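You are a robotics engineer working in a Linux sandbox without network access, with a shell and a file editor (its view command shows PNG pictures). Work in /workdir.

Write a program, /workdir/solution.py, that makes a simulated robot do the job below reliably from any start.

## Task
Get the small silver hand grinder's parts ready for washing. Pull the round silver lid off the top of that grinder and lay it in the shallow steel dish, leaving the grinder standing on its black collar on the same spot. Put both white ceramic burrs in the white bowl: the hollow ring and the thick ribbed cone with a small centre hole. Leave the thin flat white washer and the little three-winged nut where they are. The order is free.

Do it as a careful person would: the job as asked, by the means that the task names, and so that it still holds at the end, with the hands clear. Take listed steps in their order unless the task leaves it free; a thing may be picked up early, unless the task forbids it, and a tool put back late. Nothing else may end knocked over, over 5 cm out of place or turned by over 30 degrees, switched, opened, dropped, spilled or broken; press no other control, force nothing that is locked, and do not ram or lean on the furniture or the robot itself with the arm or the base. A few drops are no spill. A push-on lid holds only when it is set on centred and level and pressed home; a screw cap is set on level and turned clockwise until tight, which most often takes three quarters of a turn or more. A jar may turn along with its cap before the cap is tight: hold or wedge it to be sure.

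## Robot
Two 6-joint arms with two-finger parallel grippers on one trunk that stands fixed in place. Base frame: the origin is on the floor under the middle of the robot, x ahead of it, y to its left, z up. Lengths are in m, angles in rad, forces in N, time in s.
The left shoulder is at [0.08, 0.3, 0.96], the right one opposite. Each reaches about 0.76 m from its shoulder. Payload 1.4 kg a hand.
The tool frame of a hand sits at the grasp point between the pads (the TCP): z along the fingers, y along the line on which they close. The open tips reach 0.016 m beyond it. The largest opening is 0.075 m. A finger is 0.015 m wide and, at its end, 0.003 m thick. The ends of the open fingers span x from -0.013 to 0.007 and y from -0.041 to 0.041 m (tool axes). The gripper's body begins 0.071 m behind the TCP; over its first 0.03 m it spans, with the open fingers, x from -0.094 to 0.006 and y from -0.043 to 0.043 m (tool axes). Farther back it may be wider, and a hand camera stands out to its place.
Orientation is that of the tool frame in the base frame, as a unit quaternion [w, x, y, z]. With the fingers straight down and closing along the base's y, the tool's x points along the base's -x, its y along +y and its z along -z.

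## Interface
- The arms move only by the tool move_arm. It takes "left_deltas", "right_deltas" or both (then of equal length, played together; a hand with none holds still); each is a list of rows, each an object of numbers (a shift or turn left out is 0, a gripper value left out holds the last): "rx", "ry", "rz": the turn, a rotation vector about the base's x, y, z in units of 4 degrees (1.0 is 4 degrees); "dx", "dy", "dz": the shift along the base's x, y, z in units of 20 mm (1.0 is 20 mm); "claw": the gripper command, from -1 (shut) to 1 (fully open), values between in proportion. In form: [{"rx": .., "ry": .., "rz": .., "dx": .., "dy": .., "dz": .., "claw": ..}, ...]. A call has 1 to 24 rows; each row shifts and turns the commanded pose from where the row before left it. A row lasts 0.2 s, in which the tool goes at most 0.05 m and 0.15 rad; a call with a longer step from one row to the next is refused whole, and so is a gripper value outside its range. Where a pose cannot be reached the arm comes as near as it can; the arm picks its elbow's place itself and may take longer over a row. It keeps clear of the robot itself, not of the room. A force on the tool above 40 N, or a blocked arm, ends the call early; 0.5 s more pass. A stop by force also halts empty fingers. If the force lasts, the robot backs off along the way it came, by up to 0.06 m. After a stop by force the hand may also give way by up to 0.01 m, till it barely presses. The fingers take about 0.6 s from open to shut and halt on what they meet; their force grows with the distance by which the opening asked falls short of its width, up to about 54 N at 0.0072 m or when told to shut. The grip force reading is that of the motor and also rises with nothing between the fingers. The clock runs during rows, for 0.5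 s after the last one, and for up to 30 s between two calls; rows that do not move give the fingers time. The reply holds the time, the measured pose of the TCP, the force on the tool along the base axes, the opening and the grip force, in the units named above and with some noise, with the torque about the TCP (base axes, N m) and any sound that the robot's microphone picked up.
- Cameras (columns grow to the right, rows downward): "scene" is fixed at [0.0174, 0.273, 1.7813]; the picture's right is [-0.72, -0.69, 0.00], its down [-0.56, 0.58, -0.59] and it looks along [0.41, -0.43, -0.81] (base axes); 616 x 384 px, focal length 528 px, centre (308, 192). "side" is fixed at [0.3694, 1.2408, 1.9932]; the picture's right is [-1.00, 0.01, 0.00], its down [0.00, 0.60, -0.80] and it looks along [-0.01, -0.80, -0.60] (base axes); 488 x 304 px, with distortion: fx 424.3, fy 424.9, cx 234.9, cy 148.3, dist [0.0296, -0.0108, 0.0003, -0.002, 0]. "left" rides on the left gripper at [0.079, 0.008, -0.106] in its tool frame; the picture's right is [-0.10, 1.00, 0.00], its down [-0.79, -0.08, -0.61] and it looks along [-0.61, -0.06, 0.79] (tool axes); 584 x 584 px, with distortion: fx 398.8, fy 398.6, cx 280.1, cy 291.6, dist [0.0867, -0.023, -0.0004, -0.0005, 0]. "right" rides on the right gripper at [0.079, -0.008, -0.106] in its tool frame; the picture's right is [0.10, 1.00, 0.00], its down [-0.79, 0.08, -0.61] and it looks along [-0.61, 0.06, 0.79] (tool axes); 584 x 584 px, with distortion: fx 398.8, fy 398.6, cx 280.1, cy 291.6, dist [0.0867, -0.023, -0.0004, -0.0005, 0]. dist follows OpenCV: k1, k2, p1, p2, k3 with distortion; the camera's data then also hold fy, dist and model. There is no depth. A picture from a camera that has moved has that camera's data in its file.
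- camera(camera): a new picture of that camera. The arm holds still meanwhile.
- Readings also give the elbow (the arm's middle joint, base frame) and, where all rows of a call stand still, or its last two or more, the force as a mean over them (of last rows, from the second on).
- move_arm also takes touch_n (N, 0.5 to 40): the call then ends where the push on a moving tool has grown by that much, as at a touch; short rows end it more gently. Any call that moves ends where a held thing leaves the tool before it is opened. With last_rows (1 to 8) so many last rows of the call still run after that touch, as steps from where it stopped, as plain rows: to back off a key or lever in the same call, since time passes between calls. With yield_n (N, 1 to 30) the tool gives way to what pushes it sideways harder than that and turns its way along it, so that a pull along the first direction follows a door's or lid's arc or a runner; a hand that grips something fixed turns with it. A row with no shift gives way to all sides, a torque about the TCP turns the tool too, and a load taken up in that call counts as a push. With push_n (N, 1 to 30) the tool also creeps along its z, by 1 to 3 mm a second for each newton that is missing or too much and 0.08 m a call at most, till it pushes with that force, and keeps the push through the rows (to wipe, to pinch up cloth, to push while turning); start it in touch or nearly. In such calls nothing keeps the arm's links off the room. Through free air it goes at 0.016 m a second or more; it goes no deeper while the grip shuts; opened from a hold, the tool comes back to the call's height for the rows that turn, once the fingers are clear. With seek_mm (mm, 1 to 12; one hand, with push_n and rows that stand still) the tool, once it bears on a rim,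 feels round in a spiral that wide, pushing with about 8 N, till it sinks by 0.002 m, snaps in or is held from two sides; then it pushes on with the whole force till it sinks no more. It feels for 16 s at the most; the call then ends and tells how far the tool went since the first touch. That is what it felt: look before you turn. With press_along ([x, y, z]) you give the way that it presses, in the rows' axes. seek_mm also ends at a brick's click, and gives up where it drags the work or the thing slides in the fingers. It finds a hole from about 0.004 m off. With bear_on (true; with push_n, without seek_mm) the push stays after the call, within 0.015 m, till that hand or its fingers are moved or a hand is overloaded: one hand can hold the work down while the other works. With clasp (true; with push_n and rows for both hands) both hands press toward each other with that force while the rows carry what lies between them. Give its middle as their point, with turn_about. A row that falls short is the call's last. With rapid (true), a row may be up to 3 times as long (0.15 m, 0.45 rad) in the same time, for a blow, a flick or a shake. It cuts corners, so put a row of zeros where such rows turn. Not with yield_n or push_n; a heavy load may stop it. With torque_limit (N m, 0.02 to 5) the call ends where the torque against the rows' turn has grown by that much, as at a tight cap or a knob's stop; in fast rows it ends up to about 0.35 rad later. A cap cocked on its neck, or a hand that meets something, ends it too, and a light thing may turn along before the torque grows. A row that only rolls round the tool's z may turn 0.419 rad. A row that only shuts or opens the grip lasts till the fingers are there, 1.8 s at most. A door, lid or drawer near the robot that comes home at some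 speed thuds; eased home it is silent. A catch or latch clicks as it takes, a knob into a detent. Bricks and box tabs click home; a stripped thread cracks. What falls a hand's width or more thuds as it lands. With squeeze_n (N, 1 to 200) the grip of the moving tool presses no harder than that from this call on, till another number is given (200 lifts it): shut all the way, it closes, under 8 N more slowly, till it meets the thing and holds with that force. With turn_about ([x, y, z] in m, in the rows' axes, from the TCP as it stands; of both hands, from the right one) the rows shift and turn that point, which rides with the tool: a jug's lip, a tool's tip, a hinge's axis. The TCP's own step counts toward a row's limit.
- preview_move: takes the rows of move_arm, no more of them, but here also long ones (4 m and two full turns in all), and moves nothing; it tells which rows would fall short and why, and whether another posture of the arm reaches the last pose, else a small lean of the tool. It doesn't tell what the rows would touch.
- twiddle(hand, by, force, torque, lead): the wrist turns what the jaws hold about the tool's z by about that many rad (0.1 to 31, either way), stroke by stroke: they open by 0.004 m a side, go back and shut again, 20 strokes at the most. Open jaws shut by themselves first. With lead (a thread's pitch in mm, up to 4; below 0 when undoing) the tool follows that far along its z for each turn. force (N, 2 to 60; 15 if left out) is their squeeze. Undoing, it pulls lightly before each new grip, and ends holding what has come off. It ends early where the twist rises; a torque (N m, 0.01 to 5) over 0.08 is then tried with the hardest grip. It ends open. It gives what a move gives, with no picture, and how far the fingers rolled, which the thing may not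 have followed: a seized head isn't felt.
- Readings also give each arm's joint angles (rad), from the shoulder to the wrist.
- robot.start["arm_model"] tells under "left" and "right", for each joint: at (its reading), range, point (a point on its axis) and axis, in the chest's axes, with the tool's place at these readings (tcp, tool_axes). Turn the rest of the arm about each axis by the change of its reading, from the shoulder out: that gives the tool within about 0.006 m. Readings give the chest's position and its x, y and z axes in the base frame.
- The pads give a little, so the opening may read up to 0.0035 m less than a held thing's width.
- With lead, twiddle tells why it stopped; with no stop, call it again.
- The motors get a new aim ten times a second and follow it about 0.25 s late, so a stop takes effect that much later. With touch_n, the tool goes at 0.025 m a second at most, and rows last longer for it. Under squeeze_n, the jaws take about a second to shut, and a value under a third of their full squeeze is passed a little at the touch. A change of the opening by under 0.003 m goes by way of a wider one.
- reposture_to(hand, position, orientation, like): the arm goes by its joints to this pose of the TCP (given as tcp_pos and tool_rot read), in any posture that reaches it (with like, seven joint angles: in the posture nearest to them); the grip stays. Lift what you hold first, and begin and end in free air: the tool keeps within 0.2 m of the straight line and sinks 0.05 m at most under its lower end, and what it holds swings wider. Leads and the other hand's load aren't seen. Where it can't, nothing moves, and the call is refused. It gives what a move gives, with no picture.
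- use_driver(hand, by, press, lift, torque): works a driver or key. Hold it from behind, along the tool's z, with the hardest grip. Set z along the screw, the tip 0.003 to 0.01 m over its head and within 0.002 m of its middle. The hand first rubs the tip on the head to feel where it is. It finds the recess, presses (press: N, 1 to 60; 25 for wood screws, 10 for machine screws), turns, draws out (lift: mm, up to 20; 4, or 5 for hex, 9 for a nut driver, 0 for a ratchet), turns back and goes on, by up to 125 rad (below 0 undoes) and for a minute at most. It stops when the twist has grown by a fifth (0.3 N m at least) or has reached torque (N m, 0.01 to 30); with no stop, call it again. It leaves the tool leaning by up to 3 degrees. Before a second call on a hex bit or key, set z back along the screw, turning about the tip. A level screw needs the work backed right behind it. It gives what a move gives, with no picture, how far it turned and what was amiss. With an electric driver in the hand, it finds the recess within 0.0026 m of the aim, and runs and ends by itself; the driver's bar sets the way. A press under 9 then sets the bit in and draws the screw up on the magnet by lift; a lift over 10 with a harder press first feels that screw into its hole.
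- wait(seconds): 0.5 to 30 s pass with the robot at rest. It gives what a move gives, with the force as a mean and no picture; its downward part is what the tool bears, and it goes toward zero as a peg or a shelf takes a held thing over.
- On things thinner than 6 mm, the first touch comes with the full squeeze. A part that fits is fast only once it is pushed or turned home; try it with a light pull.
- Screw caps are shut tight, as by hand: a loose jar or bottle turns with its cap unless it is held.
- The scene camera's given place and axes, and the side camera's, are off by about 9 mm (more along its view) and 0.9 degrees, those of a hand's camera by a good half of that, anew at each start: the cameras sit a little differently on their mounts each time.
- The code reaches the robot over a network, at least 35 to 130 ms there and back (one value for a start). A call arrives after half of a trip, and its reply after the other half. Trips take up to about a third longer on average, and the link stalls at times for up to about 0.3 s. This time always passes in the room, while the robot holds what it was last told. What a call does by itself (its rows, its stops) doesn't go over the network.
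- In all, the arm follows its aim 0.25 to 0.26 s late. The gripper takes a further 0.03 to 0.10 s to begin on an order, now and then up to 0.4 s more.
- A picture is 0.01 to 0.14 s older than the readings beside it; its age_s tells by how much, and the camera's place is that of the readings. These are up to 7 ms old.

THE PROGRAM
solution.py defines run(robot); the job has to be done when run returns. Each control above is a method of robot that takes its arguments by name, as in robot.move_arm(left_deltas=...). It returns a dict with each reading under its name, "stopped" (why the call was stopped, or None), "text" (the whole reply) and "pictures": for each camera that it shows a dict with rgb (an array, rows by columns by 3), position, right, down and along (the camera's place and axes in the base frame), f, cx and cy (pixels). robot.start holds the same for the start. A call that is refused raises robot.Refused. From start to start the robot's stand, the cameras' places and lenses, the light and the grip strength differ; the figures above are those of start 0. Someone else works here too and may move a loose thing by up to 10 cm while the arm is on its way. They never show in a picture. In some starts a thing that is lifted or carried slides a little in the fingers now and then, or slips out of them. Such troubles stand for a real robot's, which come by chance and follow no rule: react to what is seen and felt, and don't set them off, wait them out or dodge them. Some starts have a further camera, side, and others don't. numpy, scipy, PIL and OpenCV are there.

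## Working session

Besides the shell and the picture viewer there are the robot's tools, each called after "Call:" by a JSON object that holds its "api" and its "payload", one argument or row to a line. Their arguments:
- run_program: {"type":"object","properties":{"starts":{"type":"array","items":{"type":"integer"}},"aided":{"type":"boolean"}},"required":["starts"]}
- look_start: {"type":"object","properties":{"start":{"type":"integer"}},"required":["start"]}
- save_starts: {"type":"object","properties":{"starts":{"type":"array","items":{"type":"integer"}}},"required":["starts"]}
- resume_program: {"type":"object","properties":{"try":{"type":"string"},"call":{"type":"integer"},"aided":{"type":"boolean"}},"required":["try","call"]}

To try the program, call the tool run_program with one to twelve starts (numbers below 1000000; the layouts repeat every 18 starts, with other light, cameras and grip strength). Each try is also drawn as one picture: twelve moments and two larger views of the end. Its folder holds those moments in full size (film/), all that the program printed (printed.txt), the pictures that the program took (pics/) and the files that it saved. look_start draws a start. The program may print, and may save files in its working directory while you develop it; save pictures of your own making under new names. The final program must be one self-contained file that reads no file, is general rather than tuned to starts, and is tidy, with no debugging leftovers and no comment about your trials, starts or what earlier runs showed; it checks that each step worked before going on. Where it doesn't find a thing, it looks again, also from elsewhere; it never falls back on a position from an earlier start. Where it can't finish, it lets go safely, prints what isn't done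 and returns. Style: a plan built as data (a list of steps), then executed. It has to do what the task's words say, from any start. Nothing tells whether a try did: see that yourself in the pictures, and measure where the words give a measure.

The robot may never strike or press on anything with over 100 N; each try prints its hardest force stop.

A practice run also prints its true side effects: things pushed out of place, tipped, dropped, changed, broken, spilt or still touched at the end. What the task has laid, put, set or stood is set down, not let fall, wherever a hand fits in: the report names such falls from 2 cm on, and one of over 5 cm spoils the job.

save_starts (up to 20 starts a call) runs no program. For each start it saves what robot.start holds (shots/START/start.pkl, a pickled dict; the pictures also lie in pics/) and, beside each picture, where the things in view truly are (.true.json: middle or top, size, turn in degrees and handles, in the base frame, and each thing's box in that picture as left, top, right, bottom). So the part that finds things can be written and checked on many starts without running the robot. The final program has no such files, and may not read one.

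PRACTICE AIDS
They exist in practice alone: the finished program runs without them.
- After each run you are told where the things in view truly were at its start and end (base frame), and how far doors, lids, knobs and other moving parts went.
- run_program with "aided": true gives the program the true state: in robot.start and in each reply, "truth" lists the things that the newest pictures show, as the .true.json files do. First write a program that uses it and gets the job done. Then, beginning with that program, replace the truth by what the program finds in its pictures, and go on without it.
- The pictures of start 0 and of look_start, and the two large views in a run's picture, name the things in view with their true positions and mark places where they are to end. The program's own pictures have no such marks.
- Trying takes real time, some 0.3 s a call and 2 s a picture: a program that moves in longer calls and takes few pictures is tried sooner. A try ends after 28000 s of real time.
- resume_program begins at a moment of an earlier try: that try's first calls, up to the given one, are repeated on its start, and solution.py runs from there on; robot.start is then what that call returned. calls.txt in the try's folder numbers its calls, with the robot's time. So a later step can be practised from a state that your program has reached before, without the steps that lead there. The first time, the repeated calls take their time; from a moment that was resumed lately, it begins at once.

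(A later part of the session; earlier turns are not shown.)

```bash
cd /workdir/dev; wc -l *.py; cat p1_vision.py
```

```text
    16 a1.py
    25 a2.py
    24 a3.py
    41 a4.py
    32 a5.py
    22 a6.py
    34 base.py
    13 build.py
    26 data.py
    50 fingerfit.py
    66 g1.py
    14 g2.py
    45 g3.py
    30 g4.py
    44 kin.py
    55 logger.py
    20 montage.py
   104 objfit.py
   140 old_p3.py
   392 old_p4.py
   311 p1_vision.py
   171 p2_world.py
   155 p3_arm.py
   416 p4_job.py
    68 refit.py
    19 sheet.py
    19 show.py
    20 t1.py
    19 t10.py
    20 t11.py
    19 t12.py
    14 t13.py
    15 t14.py
    19 t2.py
    27 t3.py
    17 t4.py
    20 t5.py
    15 t6.py
    15 t7.py
    20 t8.py
    24 t9.py
     1 tests.py
    15 tri.py
    42 vis0.py
    41 x1.py
    45 x2.py
    38 x3.py
    18 x4.py
    20 x5.py
    31 x6.py
  2867 total
from collections import namedtuple
from itertools import combinations, product

import cv2
import numpy as np
from scipy.ndimage import map_coordinates
from scipy.sparse import coo_matrix
from scipy.sparse.csgraph import dijkstra
from scipy.spatial import ConvexHull, cKDTree
from scipy.spatial.transform import Rotation

MM = 1e-3
DEG = np.pi / 180
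UP = np.array([0.0, 0.0, 1.0])
TABLE = 0.90            # nominal height; every picture measures the hand's own height above it
TABLE_MIDDLE, TABLE_REACH = np.array([0.56, 0.0]), np.array([0.28, 0.45])    # the part of the table that is searched
STRAY = 0.12            # how far a thing may have been moved unseen


def unit(vectors):
    return vectors / (np.linalg.norm(vectors, axis=-1, keepdims=True) + 1e-12)


def cross(a, b):
    return np.stack([a[..., i] * b[..., j] - a[..., j] * b[..., i] for i, j in ((1, 2), (2, 0), (0, 1))], -1)


def turn(vectors):
    return Rotation.from_rotvec(np.array(vectors, float)).as_matrix()


def angle(matrices):
    return Rotation.from_matrix(matrices).as_rotvec()


def robust_fit(residuals, x, mean, sigma, rounds):
    """Gauss-Newton with Cauchy weights and a Gaussian prior; residuals() takes a batch of parameter rows.
    Gives the fit and the information that the data hold about it."""
    for _ in range(rounds):
        batch = residuals(x + 1e-6 * np.eye(len(x) + 1, len(x), -1))
        r, slopes = batch[0], (batch[1:] - batch[0]) / 1e-6
        weighted = slopes / (1 + r * r)
        info = weighted @ slopes.T
        x = x - np.linalg.solve(info + np.diag(sigma ** -2.0), weighted @ r + (x - mean) / sigma ** 2)
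    return x, info


class Shape:
    """A round thing. All is given as (radius, height) in mm: its side profile, the circles that show from above,
    those that show on its side, a spot that is pale and a spot that is clearly darker than that one."""

    def __init__(self, profile, tops, bands, pale, dark=None, rough=0.0, wall=0, flanks=None):
        self.profile, self.wall = np.array(profile) * MM, wall * MM
        section, line = np.ones((200, 200), np.uint8), np.rint([(0, 0), *profile]).astype(np.int32)
        if wall:
            for inset in range(wall + 1):
                cv2.polylines(section, [np.minimum(line + [-inset, inset], line.max(0))], False, 0)
        else:
            cv2.fillPoly(section, [np.r_[line, line[-1:] * [0, 1]]], 0)
        self.field = cv2.distanceTransform(section, cv2.DIST_L2, 5) * MM
        self.radius, self.height = self.profile.max(0)
        self.spots = np.array([pale, dark] if dark else [pale]) * MM
        r, z = self.profile.T

        def slope(height):
            return (np.interp(height + MM, z, r) - np.interp(height - MM, z, r)) / (2 * MM)

        parts = []
        for radius, height in np.reshape(tops, (-1, 2)) * MM:
            on_wall = radius > np.interp(height, z, r) - 1.5 * MM
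            ways = np.linspace(0, 2 * np.pi, 28 if radius > 0.008 else 8, endpoint=False)
            parts.append([(radius, height, 0, way, 0, 1, on_wall, 0) for way in ways])
        for radius, height in np.reshape(bands, (-1, 2)) * MM:
            parts.append([(radius, height, slope(height), way, 0, 0, 1, rough * MM) for way in np.linspace(-1.15, 1.15, 10)])
        heights = np.linspace(0.25, 0.85, int(np.clip(5 * self.height / self.radius, 4, 14))) * self.height
        for side, flank in product((-1, 1), [np.linspace(*span, 8) * MM for span in flanks] if flanks else [heights]):
            parts.append([(np.interp(h, z, r), h, slope(h), 0, side, 0, 1, rough * MM) for h in flank])
        self.samples = np.vstack(parts).astype(np.float32).T
        self.part = np.repeat(np.eye(len(parts), dtype=np.float32), [len(part) for part in parts], 0)

    def distance(self, points):
        """From the thing, for points counted from its foot."""
        rows, columns = (np.clip(v / MM + 0.5, 0, 199).astype(np.intp) for v in (points[..., 2], np.hypot(points[..., 0], points[..., 1])))
        return self.field[rows, columns]

    @staticmethod
    def frame(foot, axis):
        """The camera's height over the foot, its distance from the axis, and the level ways to and across it."""
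        rise = -(foot * axis).sum(-1, keepdims=True)
        level = -foot - rise * axis
        away = np.linalg.norm(level, axis=-1, keepdims=True) + 1e-6
        return rise, away, level / away, cross(axis, level / away)

    def outline(self, foot, axis):
        """Edge points, their tangents and whether they show, for things at foot (camera axes)."""
        r, z, slope, way, side, on_top, on_wall, _ = self.samples
        rise, away, ahead, across = self.frame(foot, axis)
        ahead, across, axis = ahead[..., None, :], across[..., None, :], axis[..., None, :]
        limit = (r + slope * (rise - z)) / away
        cos = np.where(side != 0, np.clip(limit, -1, 1), np.cos(way))
        sin = np.where(side != 0, side * np.sqrt(1 - cos * cos), np.sin(way))
        radial = cos[..., None] * ahead + sin[..., None] * across
        points = foot[..., None, :] + r[:, None] * radial + z[:, None] * axis
        tangents = np.where(side[:, None] != 0, axis + slope[:, None] * radial,
                            cos[..., None] * across - sin[..., None] * ahead)
        from_above = (on_top > 0) & (rise - z > np.where(on_wall > 0, 0, 0.2) * away)
        shows = np.where(side != 0, np.abs(limit) < 0.95, from_above | ((on_wall > 0) & (cos > limit + 0.05)))
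        return points, tangents, shows

    def solid(self, foot, axis):
        """Points all over the thing's side."""
        ahead, across = self.frame(foot, axis)[2:]
        ways = np.linspace(0, 2 * np.pi, 24, endpoint=False)[:, None]
        return np.vstack([foot + r * (np.cos(ways) * ahead + np.sin(ways) * across) + z * axis for r, z in self.profile])

    def merit(self, hits, shows, in_sight):
        """Geometric mean over the outline's parts, so that every part has to be there."""
        count = shows @ self.part
        hidden = 0.25 * (shows & ~in_sight)
        found = (hits * (shows & in_sight) + 0.35 * hidden) @ self.part / (((shows & in_sight) + hidden) @ self.part + 1e-6)
        weight = np.sqrt(count)
        return np.exp((weight * np.log(found + 0.2)).sum(-1) / (weight.sum(-1) + 1e-6)) - 0.2


SHAPES = {
    'bowl': Shape([(22, 0), (30, 7), (36, 14.6), (39.5, 21.6), (43.3, 35.7), (46, 49.7), (48.1, 58.3)],
                  [(48.1, 58.1)], [], (0, 57), wall=3),
    'grinder': Shape([(17, 0), (23.3, 20), (23.3, 106.3)], [(23.2, 106), (5.4, 105.8)],
                     [(23.3, 23), (23.3, 98.7)], (14, 106.3), (21, 15), 0.3),
    'dish': Shape([(37, 0), (50, 22.4)], [(50, 22.3)], [(37.5, 1.5)], (0, 20), wall=1),
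    'cup': Shape([(23.3, 0), (23.3, 52)], [(23.3, 52)], [(23, 0.6)], (0, 52)),
    'ring': Shape([(19, 0), (19, 14.5)], [(19, 14.4), (14.6, 14.6)], [(18.9, -0.3)], (16.8, 14.5), (0, 14.5)),
    'cone': Shape([(8, 0), (10.5, 7.5), (14, 14.5), (14, 16)], [(14.1, 15.5), (3, 14.9)], [], (8, 15.5), (10, 7), 1.0),
    'washer': Shape([(11.5, 0), (11.5, 3)], [(11.5, 2.7), (3.1, 2.8)], [(11.3, 0)], (8, 3)),
    'lid': Shape([(20, 0), (20, 5.6), (23.5, 5.7), (23.5, 13.4)], [(23.2, 13), (5.4, 12.8)], [(23.5, 5.7)], (14, 13.4)),
}
HELD_GRINDER = Shape([(20, 0), (21.7, 6), (21.7, 22.4), (23.3, 22.5), (23.3, 98.3)], [],
                     [(21.7, 7), (23.3, 23), (23.3, 85.6), (23.3, 87.9), (23.3, 98.3)], (23, 35), (21, 15), flanks=[(10, 20), (26, 42)])
OPEN_GRINDER = Shape([(17, 0), (23.3, 20), (23.3, 98.7)], [(23.2, 98.7)], [(23.3, 23)], (23, 70), (21, 15), 0.3)


class View:
    """One picture: its lens, its edges and the part that the fingers hide."""

    def __init__(self, picture):
        self.rgb = picture['rgb']
        self.focal = np.array([picture['f'], picture.get('fy', picture['f'])], np.float32)
        self.centre = np.array([picture['cx'], picture['cy']], np.float32) - 0.5
        self.dist = [float(k) for k in picture.get('dist', (0, 0, 0, 0, 0))]
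        self.place = np.array(picture['position'], float)
        self.axes = Rotation.from_matrix(np.c_[picture['right'], picture['down'], picture['along']]).as_matrix()
        image = cv2.GaussianBlur(self.rgb.astype(np.float32), (0, 0), 0.8)
        self.light = image.mean(2)
        warmth = image[..., 0] - image[..., 2]
        self.wood = warmth > 0.3 * self.light + 3
        self.pale = ((warmth < 0.5 * self.light + 5) & (self.light > 30)).astype(np.uint8)
        level = (cv2.GaussianBlur(self.light, (0, 0), 5) + 25)[..., None]
        gx, gy = (cv2.Sobel(np.dstack([self.light, warmth]), -1, *d, scale=1 / 8) / level for d in ((1, 0), (0, 1)))
        self.tensor = np.stack([(gx * gx).sum(2), (gx * gy).sum(2), (gy * gy).sum(2)])
        self.free = np.pad(np.ones(np.subtract(self.light.shape, 6), np.uint8), 3)
        self.spreads = {}

    def pixels(self, points):
        k1, k2, p1, p2 = self.dist[:4]
        depth = np.maximum(points[..., 2], 0.005)
        x, y = points[..., 0] / depth, points[..., 1] / depth
        r2 = np.minimum(x * x + y * y, 2)
        gain = 1 + k1 * r2 + k2 * r2 * r2 + 2 * (p1 * y + p2 * x)
        return np.stack([x * gain + p2 * r2, y * gain + p1 * r2], -1) * self.focal + self.centre

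    def index(self, uv):
        rows, columns = self.free.shape
        return (np.clip(uv[..., 1] + 0.5, 0, rows - 1).astype(np.intp),
                np.clip(uv[..., 0] + 0.5, 0, columns - 1).astype(np.intp))

    def hide(self, points, margin=3):
        hull = cv2.convexHull(np.clip(self.pixels(points), -9999, 9999).astype(np.int32))
        cv2.fillConvexPoly(self.free, hull, 0)
        cv2.polylines(self.free, [hull], True, 0, 2 * margin)

    @staticmethod
    def contrast(tensor, nx, ny):
        """How much stronger the picture changes along a normal than across it."""
        along = tensor[0] * nx * nx + 2 * tensor[1] * nx * ny + tensor[2] * ny * ny
        return np.sqrt(np.maximum(along, 0)) - np.sqrt(np.maximum(tensor[0] + tensor[2] - along, 0))

    def rough_edges(self, points, tangents, slack):
        """Edge strength, 0 to 1, within slack pixels of each model edge, and whether that place is in sight."""
        if 0 not in self.spreads:
            self.spreads[0] = [(np.clip(self.contrast(self.tensor, float(np.cos(a)), float(np.sin(a))) / 0.04, 0, 1)
                                * 255).astype(np.uint8) for a in np.arange(8) * np.pi / 8]
        if -slack not in self.spreads:
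            disc = cv2.getStructuringElement(cv2.MORPH_ELLIPSE, (2 * slack + 1,) * 2)
            self.spreads[-slack] = np.stack([cv2.blur(cv2.dilate(m, disc), (slack | 1,) * 2) for m in self.spreads[0]])
        normals = cross(points, tangents)
        way = np.rint(np.arctan2(normals[..., 1], normals[..., 0]) * (8 / np.pi)).astype(np.intp) % 8
        at = self.index(self.pixels(points))
        return self.spreads[-slack][(way, *at)] / np.float32(255), self.free[at] > 0

    def snap(self, points, tangents, reach):
        """The nearest clear edge along each model edge's normal: its pixel, the normal and its clearness."""
        uv, normals = self.pixels(points), unit(cross(points, tangents)[:, :2])
        steps = np.arange(-np.max(reach), np.max(reach) + 0.01, 0.5)
        line = uv[:, None] + steps[:, None] * normals[:, None]
        tensor = [map_coordinates(t, (line[..., 1], line[..., 0]), order=1) for t in self.tensor]
        edge = self.contrast(tensor, normals[:, :1], normals[:, 1:])
        peak = (edge[:, 1:-1] >= edge[:, :-2]) & (edge[:, 1:-1] > edge[:, 2:])
        merit = peak * np.minimum(edge[:, 1:-1], 0.12) * np.exp(-(steps[1:-1] / np.reshape(reach, (-1, 1))) ** 2)
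        best, each = merit.argmax(1) + 1, np.arange(len(uv))
        before, top, after = (edge[each, best + k] for k in (-1, 0, 1))
        found = merit.max(1) > 0.004
        offset = found * (steps[best] + 0.25 * (before - after) / np.minimum(before - 2 * top + after, -1e-9))
        return uv + offset[:, None] * normals, normals, found * np.clip(top / 0.03, 0, 1)


class Sighting:
    """A shape fitted to a view: where its foot is and how its axis points, in the camera's axes."""

    def __init__(self, view, shape, foot, up):
        self.view, self.shape, self.up = view, shape, up
        self.tilts = np.linalg.svd(up[None])[2][1:]
        x = np.r_[foot + up * shape.height / 2, 0, 0]
        mean, sigma = x.copy(), np.array([0.03, 0.03, 0.03, 4 * DEG, 4 * DEG])
        scale = view.focal[0] / np.linalg.norm(x[:3])
        self.size, rough = scale * shape.radius, scale * shape.samples[-1]

        def misses(x):
            return ((view.pixels(shape.outline(*self.pose(x))[0]) - uv) * normals).sum(-1)

        for reach in 2 + self.size * np.array([0.16, 0.08, 0.03, 0.01]):
            points, tangents, self.shows = shape.outline(*self.pose(x))
            self.at = view.index(view.pixels(points))
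            uv, normals, clear = view.snap(points, tangents, reach + rough)
            weight = self.in_sight() * clear / (0.3 * reach + rough)
            x, info = robust_fit(lambda x: misses(x) * weight, x, mean, sigma, 2)
        self.x, (self.foot, self.axis) = x, self.pose(x)
        distance = np.linalg.norm(x[:3])
        sight = np.r_[x[:3], 0, 0] * (0.008 + 0.4 / self.size)
        self.cov = (3 * np.linalg.inv(info + np.diag((4 * sigma) ** -2.0)) + np.outer(sight, sight)
                    + np.diag(np.array([0.003 * distance] * 3 + [DEG] * 2) ** 2))
        self.hits = clear * np.exp(-(misses(x) / (0.8 + 0.012 * self.size + 1.5 * rough)) ** 2)
        spots = self.foot + shape.spots @ [shape.frame(self.foot, self.axis)[2], self.axis]
        self.spots = view.index(view.pixels(spots))

    def match(self, model):
        """Refines the fit by laying the shading across each edge on that of a like sighting.
        What one fit gets wrong, the other then gets wrong alike."""
        def shading(fit, half):
            points, tangents, _ = fit.shape.outline(fit.foot, fit.axis)
            uv, normals = fit.view.pixels(points), unit(cross(points, tangents)[:, :2])
            line = uv[:, None] + np.arange(-half, half + 0.01, 0.25)[:, None] * normals[:, None]
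            return uv, normals, np.diff(map_coordinates(np.log(fit.view.light + 10), (line[..., 1], line[..., 0]), order=2))

        wanted = shading(model, 6)[2]
        for reach in (8, 2):
            uv, normals, seen = shading(self, 6 + reach)
            likeness = (unit(np.lib.stride_tricks.sliding_window_view(seen, wanted.shape[1], 1)) * unit(wanted)[:, None]).sum(-1)
            uv += (likeness.argmax(1)[:, None] * 0.25 - reach) * normals
            weight = np.clip(5 * likeness.max(1) - 3.5, 0, 1) * np.clip(np.abs(wanted).max(1) / 0.02, 0, 1) / (0.2 * reach)
            self.x = robust_fit(lambda x: ((self.view.pixels(self.shape.outline(*self.pose(x))[0]) - uv) * normals).sum(-1) * weight,
                                self.x, self.x, np.repeat([0.005, 4 * DEG], [3, 2]), 4)[0]
            self.foot, self.axis = self.pose(self.x)
        self.agree = (np.mean(weight > 1), )  #DEV
        return self

    def pose(self, x):
        axis = unit(self.up + x[..., 3:] @ self.tilts)
        return x[..., :3] - axis * self.shape.height / 2, axis

    def miss(self, foot, axis):
        return np.r_[foot + axis * self.shape.height / 2, self.tilts @ axis / (self.up @ axis)] - self.x

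    def in_sight(self):
        return self.shows & (self.view.free[self.at] > 0)

    def score(self):
        """0 to 1: how well the edges and the shading that are still in sight bear the fit out."""
        view, in_sight = self.view, self.in_sight()
        free, light = view.free[self.spots], view.light[self.spots]
        unshaded = len(light) > 1 and free.all() and light[1] > 0.8 * light[0]
        share = min(in_sight.sum() / (0.55 * self.shows.sum() + 1), 1)
        return share * self.shape.merit(self.hits, self.shows, in_sight) * (0.6 if unshaded else 1)


def search(view, shape, up, allowed, count):
    """The best fits of a shape among the places (feet, camera axes) that allowed() accepts."""
    size = max(shape.radius, shape.height / 3.5)
    maybe = np.pad(view.pale | (1 - view.free), 60, constant_values=1)
    feet, scores = [], []
    for distance in np.geomspace(0.08, 1.0, 34):
        stride = max(int(view.focal[0] * size / distance / 5 + 0.5), 2)
        spots = np.argwhere(cv2.dilate(maybe, np.ones((stride,) * 2))[::stride, ::stride])[:, ::-1] * stride - 60
        spots = distance * unit(np.c_[(spots - view.centre) / view.focal, np.ones(len(spots))])
        tried = spots - shape.spots[0, 0] * shape.frame(spots, up)[2] - shape.spots[0, 1] * up
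        tried = tried[allowed(tried)].astype(np.float32)
        for part in np.array_split(tried, len(tried) // 1000 + 1) if len(tried) else ():
            points, tangents, shows = shape.outline(part, up.astype(np.float32))
            edge, free = view.rough_edges(points, tangents, int(2 ** np.clip(np.rint(np.log2(0.6 * stride)), 0, 4)))
            feet.append(part)
            scores.append(shape.merit(edge, shows, free))
    if not feet:
        return []
    feet, scores = np.vstack(feet).astype(float), np.concatenate(scores)
    ways, distances = unit(feet), np.linalg.norm(feet, axis=1)
    fits = []
    while len(fits) < count and scores.max() > 0.36:
        best = scores.argmax()
        fits.append(Sighting(view, shape, feet[best], up))
        scores[(np.linalg.norm(ways - ways[best], axis=1) * distances < 0.3 * size)
               & (np.abs(np.log(distances / distances[best])) < 0.12)] = 0
    return sorted(fits, key=lambda fit: -fit.score())
```

```bash
cd /workdir/dev; cat p2_world.py p3_arm.py
```

```text
from p1_vision import *  #DEV


# One finger in the tool frame, with y counted outward from its pad: the corners of its hull and the edges that show.
FINGER = np.array([(7, 0, 16), (-7, 0, 12), (-45, 0, -32), (-60, 0, -64), (7, 0, -64),
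                   (7, 3, 16), (7, 8, -14), (7, 22, -47), (7, 26, -64)]) * MM
FINGER_EDGES = (((5.2, 0.6, 15.4), (-7, -0.1, 10.8), 4), ((-7, -0.1, 10.8), (-41.4, 1.9, -27.2), 14),
                ((6.9, 2.5, 16), (7.2, 7.6, -14), 8), ((7.2, 7.6, -14), (7.3, 21.3, -46.7), 10))
WIDEST = 0.075
GRIPPER = np.array([(x, y, z) for x in (-94, 7) for y in (-45, 45) for z in (-66, -90)]) * MM


def both_fingers(points, opening):
    return [(points + [0, opening / 2, 0]) * [1, side, 1] for side in (1, -1)]


class Eye:
    """A camera and how it sits on what carries it: a hand, or for a fixed camera the camera itself."""

    def __init__(self, name, picture, carrier=None):
        view = View(picture)
        place, axes = carrier or (view.place, view.axes)
        self.name, self.on_hand = name, carrier is not None
        self.told = self.mount = axes.T @ (view.place - place), axes.T @ view.axes

    def reading(self, view):
        axes = view.axes @ self.told[1].T
        return view.place - axes @ self.told[0], axes

    def pose(self, view, error):
        """Where the camera truly is, given the error (a shift and a turn) of its carrier's reading."""
        place, axes = self.reading(view)
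        axes = turn(error[3:]) @ axes
        return place + error[:3] + axes @ self.mount[0], axes @ self.mount[1]

    def from_tool(self, points):
        return (points - self.mount[0]) @ self.mount[1]

    def calibrate(self, views, openings):
        """Finds the true mount from the outline of the fingers. Gives the share of that outline that fits."""
        ends = [(np.array(a) * MM, np.array(b) * MM, np.linspace(0.15, 0.85, n)) for a, b, n in FINGER_EDGES]
        samples = [np.vstack([a + np.outer(u + lead, b - a) for a, b, u in ends]) for lead in (0, 0.1)]
        models = [[np.vstack(both_fingers(s, opening)) for s in samples] for opening in openings]

        def seen(points, x):
            return (points - self.told[0] - x[..., None, :3]) @ self.told[1] @ Rotation.from_rotvec(x[..., 3:]).as_matrix()

        def edges(x):
            return [(seen(a, x), seen(b, x) - seen(a, x)) for a, b in models]

        def misses(x):
            return np.concatenate([((view.pixels(seen(points, x)) - uv) * normals).sum(-1) for view, (points, _), (uv, normals, _)
                                   in zip(views, models, snapped)], -1)

        steps = np.arange(-15, 16, 1.5) * MM
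        grid = np.stack(np.meshgrid(steps, steps, steps, 0, 0, 0), -1).reshape(-1, 6)
        x = grid[sum(view.rough_edges(*edge, 2)[0].mean(1) for view, edge in zip(views, edges(grid))).argmax()]
        for reach in (8, 6, 4, 3, 2, 2):
            snapped = [view.snap(*edge, reach) for view, edge in zip(views, edges(x))]
            clear = np.concatenate([snap[2] for snap in snapped])
            x = robust_fit(lambda x: misses(x) * clear / (0.2 * reach), x, 0, np.repeat([0.005, 0.008], 3), 2)[0]
        self.mount = self.told[0] + x[:3], self.told[1] @ turn(x[3:])
        return np.mean((clear > 0.3) & (np.abs(misses(x)) < 1))


class World:
    """A Kalman filter over the errors of the cameras' readings and the places of the things (of their feet)."""

    def __init__(self, eyes):
        sizes = [(eye.name, 6) for eye in eyes] + [(name, 3) for name in SHAPES]
        ends = np.cumsum([size for _, size in sizes])
        self.slots = {name: np.arange(end - size, end) for (name, size), end in zip(sizes, ends)}
        self.x, self.cov = np.zeros(ends[-1]), np.zeros((ends[-1],) * 2)
        self.shapes, self.known = dict(SHAPES), set()
        for eye in eyes:
            self.loosen(eye.name, np.diag(np.repeat([0.008, 3 * DEG] if eye.on_hand else [0.009, 0.8 * DEG], 3)))
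        for name in SHAPES:
            self.put(name, (0.55, 0, TABLE), (0.3, 0.3, MM))

    def __getitem__(self, name):
        return self.x[self.slots[name]]

    def loosen(self, name, ways):
        self.cov[np.ix_(*[self.slots[name]] * 2)] += ways.T @ ways

    def put(self, name, place, sigma):
        slot = self.slots[name]
        self.x[slot], self.cov[slot], self.cov[:, slot] = place, 0, 0
        self.loosen(name, np.diag(sigma))

    def wood(self, eye, view):
        """Spots that a picture shows to be on the table. Its front is wood too, so they are taken under its top."""
        x, y = np.meshgrid(*[np.arange(mid - far - 0.1, mid + far, 0.005) for mid, far in zip(TABLE_MIDDLE, TABLE_REACH)])
        place, axes = eye.pose(view, self[eye.name])
        at = view.index(view.pixels((np.stack([x, y, 0 * x + TABLE - 0.045], -1) - place) @ axes))
        patches = cv2.morphologyEx(view.wood[at] * view.free[at], cv2.MORPH_OPEN, np.ones((5, 5)))
        parts, stats = cv2.connectedComponentsWithStats(patches)[1:3]
        return np.stack([x, y], -1)[(parts > 0) & (stats[parts, cv2.CC_STAT_AREA] > 300)]

    def gate(self, eye, view, name, stray):
        """A test of whether feet (camera axes) are places that the thing may have, if it strayed that far."""
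        slot = np.r_[self.slots[eye.name], self.slots[name]]
        place, axes = eye.pose(view, self[eye.name])
        pivot, cov = eye.reading(view)[0], self.cov[np.ix_(slot, slot)]

        def allowed(feet):
            feet = place + feet @ axes.T
            keep = (np.abs(feet[:, 2] - self[name][2]) < 0.09) & (np.abs(feet[:, :2] - TABLE_MIDDLE) < TABLE_REACH).all(1)
            slopes = np.zeros((keep.sum(), 3, 9))
            slopes[..., :3], slopes[..., 6:] = np.eye(3), -np.eye(3)
            slopes[..., 3:6] = cross((feet[keep] - pivot)[:, None], np.eye(3)).transpose(0, 2, 1) * -1
            sigma = np.sqrt(((slopes @ cov) * slopes).sum(-1))
            slack = 2.5 * sigma + 0.045 * np.linalg.norm(feet[keep] - place, axis=1, keepdims=True) + [stray, stray, 0]
            keep[keep] = (np.abs(feet[keep] - self[name]) < slack).all(1)
            return keep
        return allowed

    def merge(self, eye, name, sighting, stray):
        """The state with a sighting taken in, and how surprising that is (chi squared)."""
        slot = np.r_[self.slots[eye.name], self.slots[name]]
        cov = self.cov.copy()
        cov[slot[6:8], slot[6:8]] += (stray / 2) ** 2

        def miss(z):
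            place, axes = eye.pose(sighting.view, z[:6])
            return sighting.miss((z[6:] - place) @ axes, axes[2])

        x = self.x
        for _ in range(3):
            slopes = np.zeros((5, len(x)))
            slopes[:, slot] = np.array([miss(x[slot] + step) - miss(x[slot]) for step in 1e-6 * np.eye(9)]).T / 1e-6
            gap = slopes @ (x - self.x) - miss(x[slot])
            weight = np.linalg.inv(slopes @ cov @ slopes.T + sighting.cov)
            gain = cov @ slopes.T @ weight
            x = self.x + gain @ gap
        cov = cov - gain @ slopes @ cov
        return x, (cov + cov.T) / 2, gap @ weight @ gap

    def study(self, eye, view, wanted=(), skip=()):
        """Takes in a picture. Known things are looked for where they were; wanted ones also farther off.
        Gives the sightings by name."""
        place, axes = eye.pose(view, self[eye.name])
        up, options, seen = axes[2], [], {}
        for name, shape in self.shapes.items():
            if name in skip:
                continue
            fits = []
            if name in self.known:
                foot = (self[name] - place) @ axes
                if view.free[view.index(view.pixels(shape.solid(foot, up)))].mean() > 0.2:
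                    fits = [Sighting(view, shape, foot, up)]
                fits += search(view, shape, up, self.gate(eye, view, name, 0), 3)
                options += [(name, fit, 0) for fit in fits]
            if name in wanted and not any(fit.score() > 0.65 for fit in fits):
                fits = search(view, shape, up, self.gate(eye, view, name, STRAY), 5)
                options += [(name, fit, STRAY) for fit in fits]
        while options:
            states = [self.merge(eye, *option) for option in options]
            merits = [fit.score() - 0.012 * state[2] - (0.17 if stray else 0)
                      for (_, fit, stray), state in zip(options, states)]
            best = int(np.argmax(merits))
            if merits[best] < 0.3:
                break
            name, fit, _ = options[best]
            fit.note = (fit.score(), states[best][2], options[best][2])  #DEV
            self.x, self.cov, _ = states[best]
            self.known.add(name)
            seen[name] = fit
            view.hide(fit.shape.solid(fit.foot, fit.axis))
            options = [option for option in options if option[0] != name]
        return seen
from p2_world import *  #DEV


# Poses are 4 x 4 matrices, and most functions take a stack of them as well.
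def pose_of(place, axes):
    pose = np.zeros(np.broadcast_shapes(np.shape(place)[:-1], np.shape(axes)[:-2]) + (4, 4))
    pose[..., :3, :3], pose[..., :3, 3], pose[..., 3, 3] = axes, place, 1
    return pose


def placed(points, pose):
    return points @ np.swapaxes(pose[..., :3, :3], -1, -2) + pose[..., None, :3, 3]


def shifted(pose, shift):
    return pose_of(pose[..., :3, 3] + shift, pose[..., :3, :3])


def backed(pose, distance):
    return shifted(pose, -distance * pose[..., :3, 2])


def leaning(yaw, pitch):
    """Tool axes with the pads closing level and the fingers leaning forward from straight down by pitch."""
    return turn(np.multiply.outer(yaw, UP)) @ turn(np.multiply.outer(pitch, [0, -1, 0])) @ np.diag([-1.0, 1, -1])


def difference(first, second):
    """The shift and the turn that lead from one pose to another."""
    return np.concatenate([second[..., :3, 3] - first[..., :3, 3],
                           angle(second[..., :3, :3] @ np.swapaxes(first[..., :3, :3], -1, -2))], -1)


def moved(pose, change):
    return pose_of(pose[..., :3, 3] + change[..., :3], turn(change[..., 3:]) @ pose[..., :3, :3])


def track(poses, stride):
    """Poses along the straight lines through the given ones, no more than a stride apart."""
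    stack = [poses[0][None]]
    for first, second in zip(poses, poses[1:]):
        change = difference(first, second)
        count = int(max(np.linalg.norm(change[:3]), 0.25 * np.linalg.norm(change[3:])) / stride) + 1
        stack.append(moved(first, np.outer(np.arange(1, count + 1) / count, change)))
    return np.concatenate(stack)


class Linkage:
    """The kinematics of one arm."""

    def __init__(self, model, chest, chest_axes):
        self.used = [low < high for low, high in model['range']]
        self.rest, self.range = np.array(model['at'])[self.used], np.array(model['range'])[self.used]
        self.points = chest + np.array(model['point'])[self.used] @ chest_axes
        self.ways = unit(np.array(model['axis'])[self.used] @ chest_axes)
        self.tool = pose_of(chest + np.array(model['tcp']) @ chest_axes, turn(angle((np.array(model['tool_axes']) @ chest_axes).T)))

    def limits(self, elbow, margin):
        low, high = (self.range + [margin, -margin]).T
        return np.r_[low[:2], elbow, low[3:]], high

    def forward(self, joints):
        """The tool's poses, and how they change with each joint."""
        frame, points, ways = np.eye(4), [], []
        for point, way, change in zip(self.points, self.ways, (joints - self.rest).T):
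            axes = turn(np.multiply.outer(change, way))
            frame = frame @ pose_of(point - axes @ point, axes)
            points.append(frame[..., :3, :3] @ point + frame[..., :3, 3])
            ways.append(frame[..., :3, :3] @ way)
        frame, ways = frame @ self.tool, np.array(ways)
        return frame, np.moveaxis(np.concatenate([cross(ways, frame[..., :3, 3] - points), ways], -1), 0, -1)

    def inverse(self, poses, joints):
        """Joint angles for a stack of poses, and by how much they miss."""
        weight, joints = np.repeat([1, 0.2], 3), np.tile(joints, (len(poses), 1))
        for _ in range(12):
            here, slopes = self.forward(joints)
            miss, slopes = difference(here, poses) * weight, np.swapaxes(slopes, 1, 2) * weight
            step = np.linalg.solve(slopes @ np.swapaxes(slopes, 1, 2) + 5e-5 * np.eye(6), slopes @ miss[..., None])[..., 0]
            step /= np.maximum(np.abs(step).max(1, keepdims=True) / 0.5, 1)
            joints = np.clip(joints + step, *self.limits(0.3, -0.2))
        return joints, np.linalg.norm(miss, axis=1)


class Arm:
    """One arm. Its poses are true ones: the readings corrected by what the cameras have shown."""

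    FRICTION = np.array([3, 10, 10, 6, 3, 3]) * 1e-3    # how far a moving joint trails its aim
    SLANT = np.array([0, 0.6, 1.2, 0.9, np.pi / 2, 0])  # a working posture, to start the search for others from

    def __init__(self, robot, name):
        self.robot, self.name, start = robot, name, robot.start
        self.links = Linkage(start['arm_model'][name], np.array(start['chest position']), np.array(start['chest axes']))
        self.note(start)
        self.aim, self.error, self.trend = self.read, np.zeros(6), np.zeros(6)
        self.eye = Eye(name, start['pictures'][name], (self.read[:3, 3], self.read[:3, :3]))

    def note(self, reply):
        w, x, y, z = reply[self.name + '_tool_rot']
        self.read = pose_of(reply[self.name + '_tcp_pos'], Rotation.from_quat([x, y, z, w]).as_matrix())
        self.joints = np.array(reply[self.name + '_joint angles'])[self.links.used]
        self.opening, self.stopped = reply[self.name + '_gripper_width'], reply['stopped']
        self.force = np.array(reply[self.name + '_wrist_force'])  #DEV

    @property
    def pose(self):
        return moved(self.read, self.error)

    def outward(self, places):
        return unit((places - self.links.points[0]) * [1, 1, 0])

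    def slack(self, poses):
        """Roughly how far the hand could still go from each pose before a joint ends or the elbow is too straight."""
        joints, miss = self.links.inverse(moved(poses, -self.error), self.SLANT)
        low, high = self.links.limits(0.45, 0)
        return 0.07 * np.minimum(joints - low, high - joints).min(1) - miss

    def send(self, rows, **options):
        for first in range(0, len(rows), 24):
            reply = self.robot.move_arm(**{self.name + '_deltas': rows[first:first + 24]}, **options)
            self.note(reply)
            if self.stopped or 'out of reach' in reply['text']:
                print('  HALT', self.name, self.stopped, [l for l in reply['text'].split('\n') if 'reach' in l])  #DEV
                self.aim, self.trend = self.read, np.zeros(6)
                return False
        return True

    def move(self, *poses, stride=0.03, ease=0, **options):
        """Goes through poses in straight lines. Each joint is aimed past its goal by what holds it back."""
        way = track([self.read] + [moved(pose, -self.error) for pose in poses], stride)
        if ease:
            way = np.r_[way[:-2], track(way[-2:], ease)]
        joints = self.links.inverse(way, self.joints)[0]
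        slopes, trends = self.links.forward(joints)[1], [self.trend]
        for change in np.diff(joints, axis=0):
            trends.append(np.clip(trends[-1] + change / (0.3 * self.FRICTION), -1, 1))
        leads = (slopes @ (np.array(trends) * self.FRICTION)[..., None])[..., 0]
        aims = track([self.aim, *moved(way, difference(self.read, self.aim) + leads - leads[0])[1:]], 0.035)
        self.trend = trends[-1]
        done = self.steer(aims, **options)
        self.last = difference(poses[-1], self.pose) * np.repeat([1e3, 1 / DEG], 3)  #DEV
        return done

    def nudge(self, change):
        """Shifts the aim alone, whether the hand follows or not."""
        self.trend = np.clip(self.trend + np.linalg.solve(self.links.forward(self.joints)[1], change) / self.FRICTION, -1, 1)
        return self.steer(track([self.aim, moved(self.aim, change)], 0.004))

    def steer(self, aims, **options):
        steps = difference(aims[:-1], aims[1:]) / np.repeat([0.02, 4 * DEG], 3)
        self.aim = aims[-1]
        return self.send([dict(zip(('dx', 'dy', 'dz', 'rx', 'ry', 'rz'), step)) for step in steps.tolist()] + [{'dz': 0.0}], **options)

    def claw(self, opening, **options):
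        return self.send([{'claw': float(np.clip(2 * opening / WIDEST - 1, -1, 1))}], **options)
```

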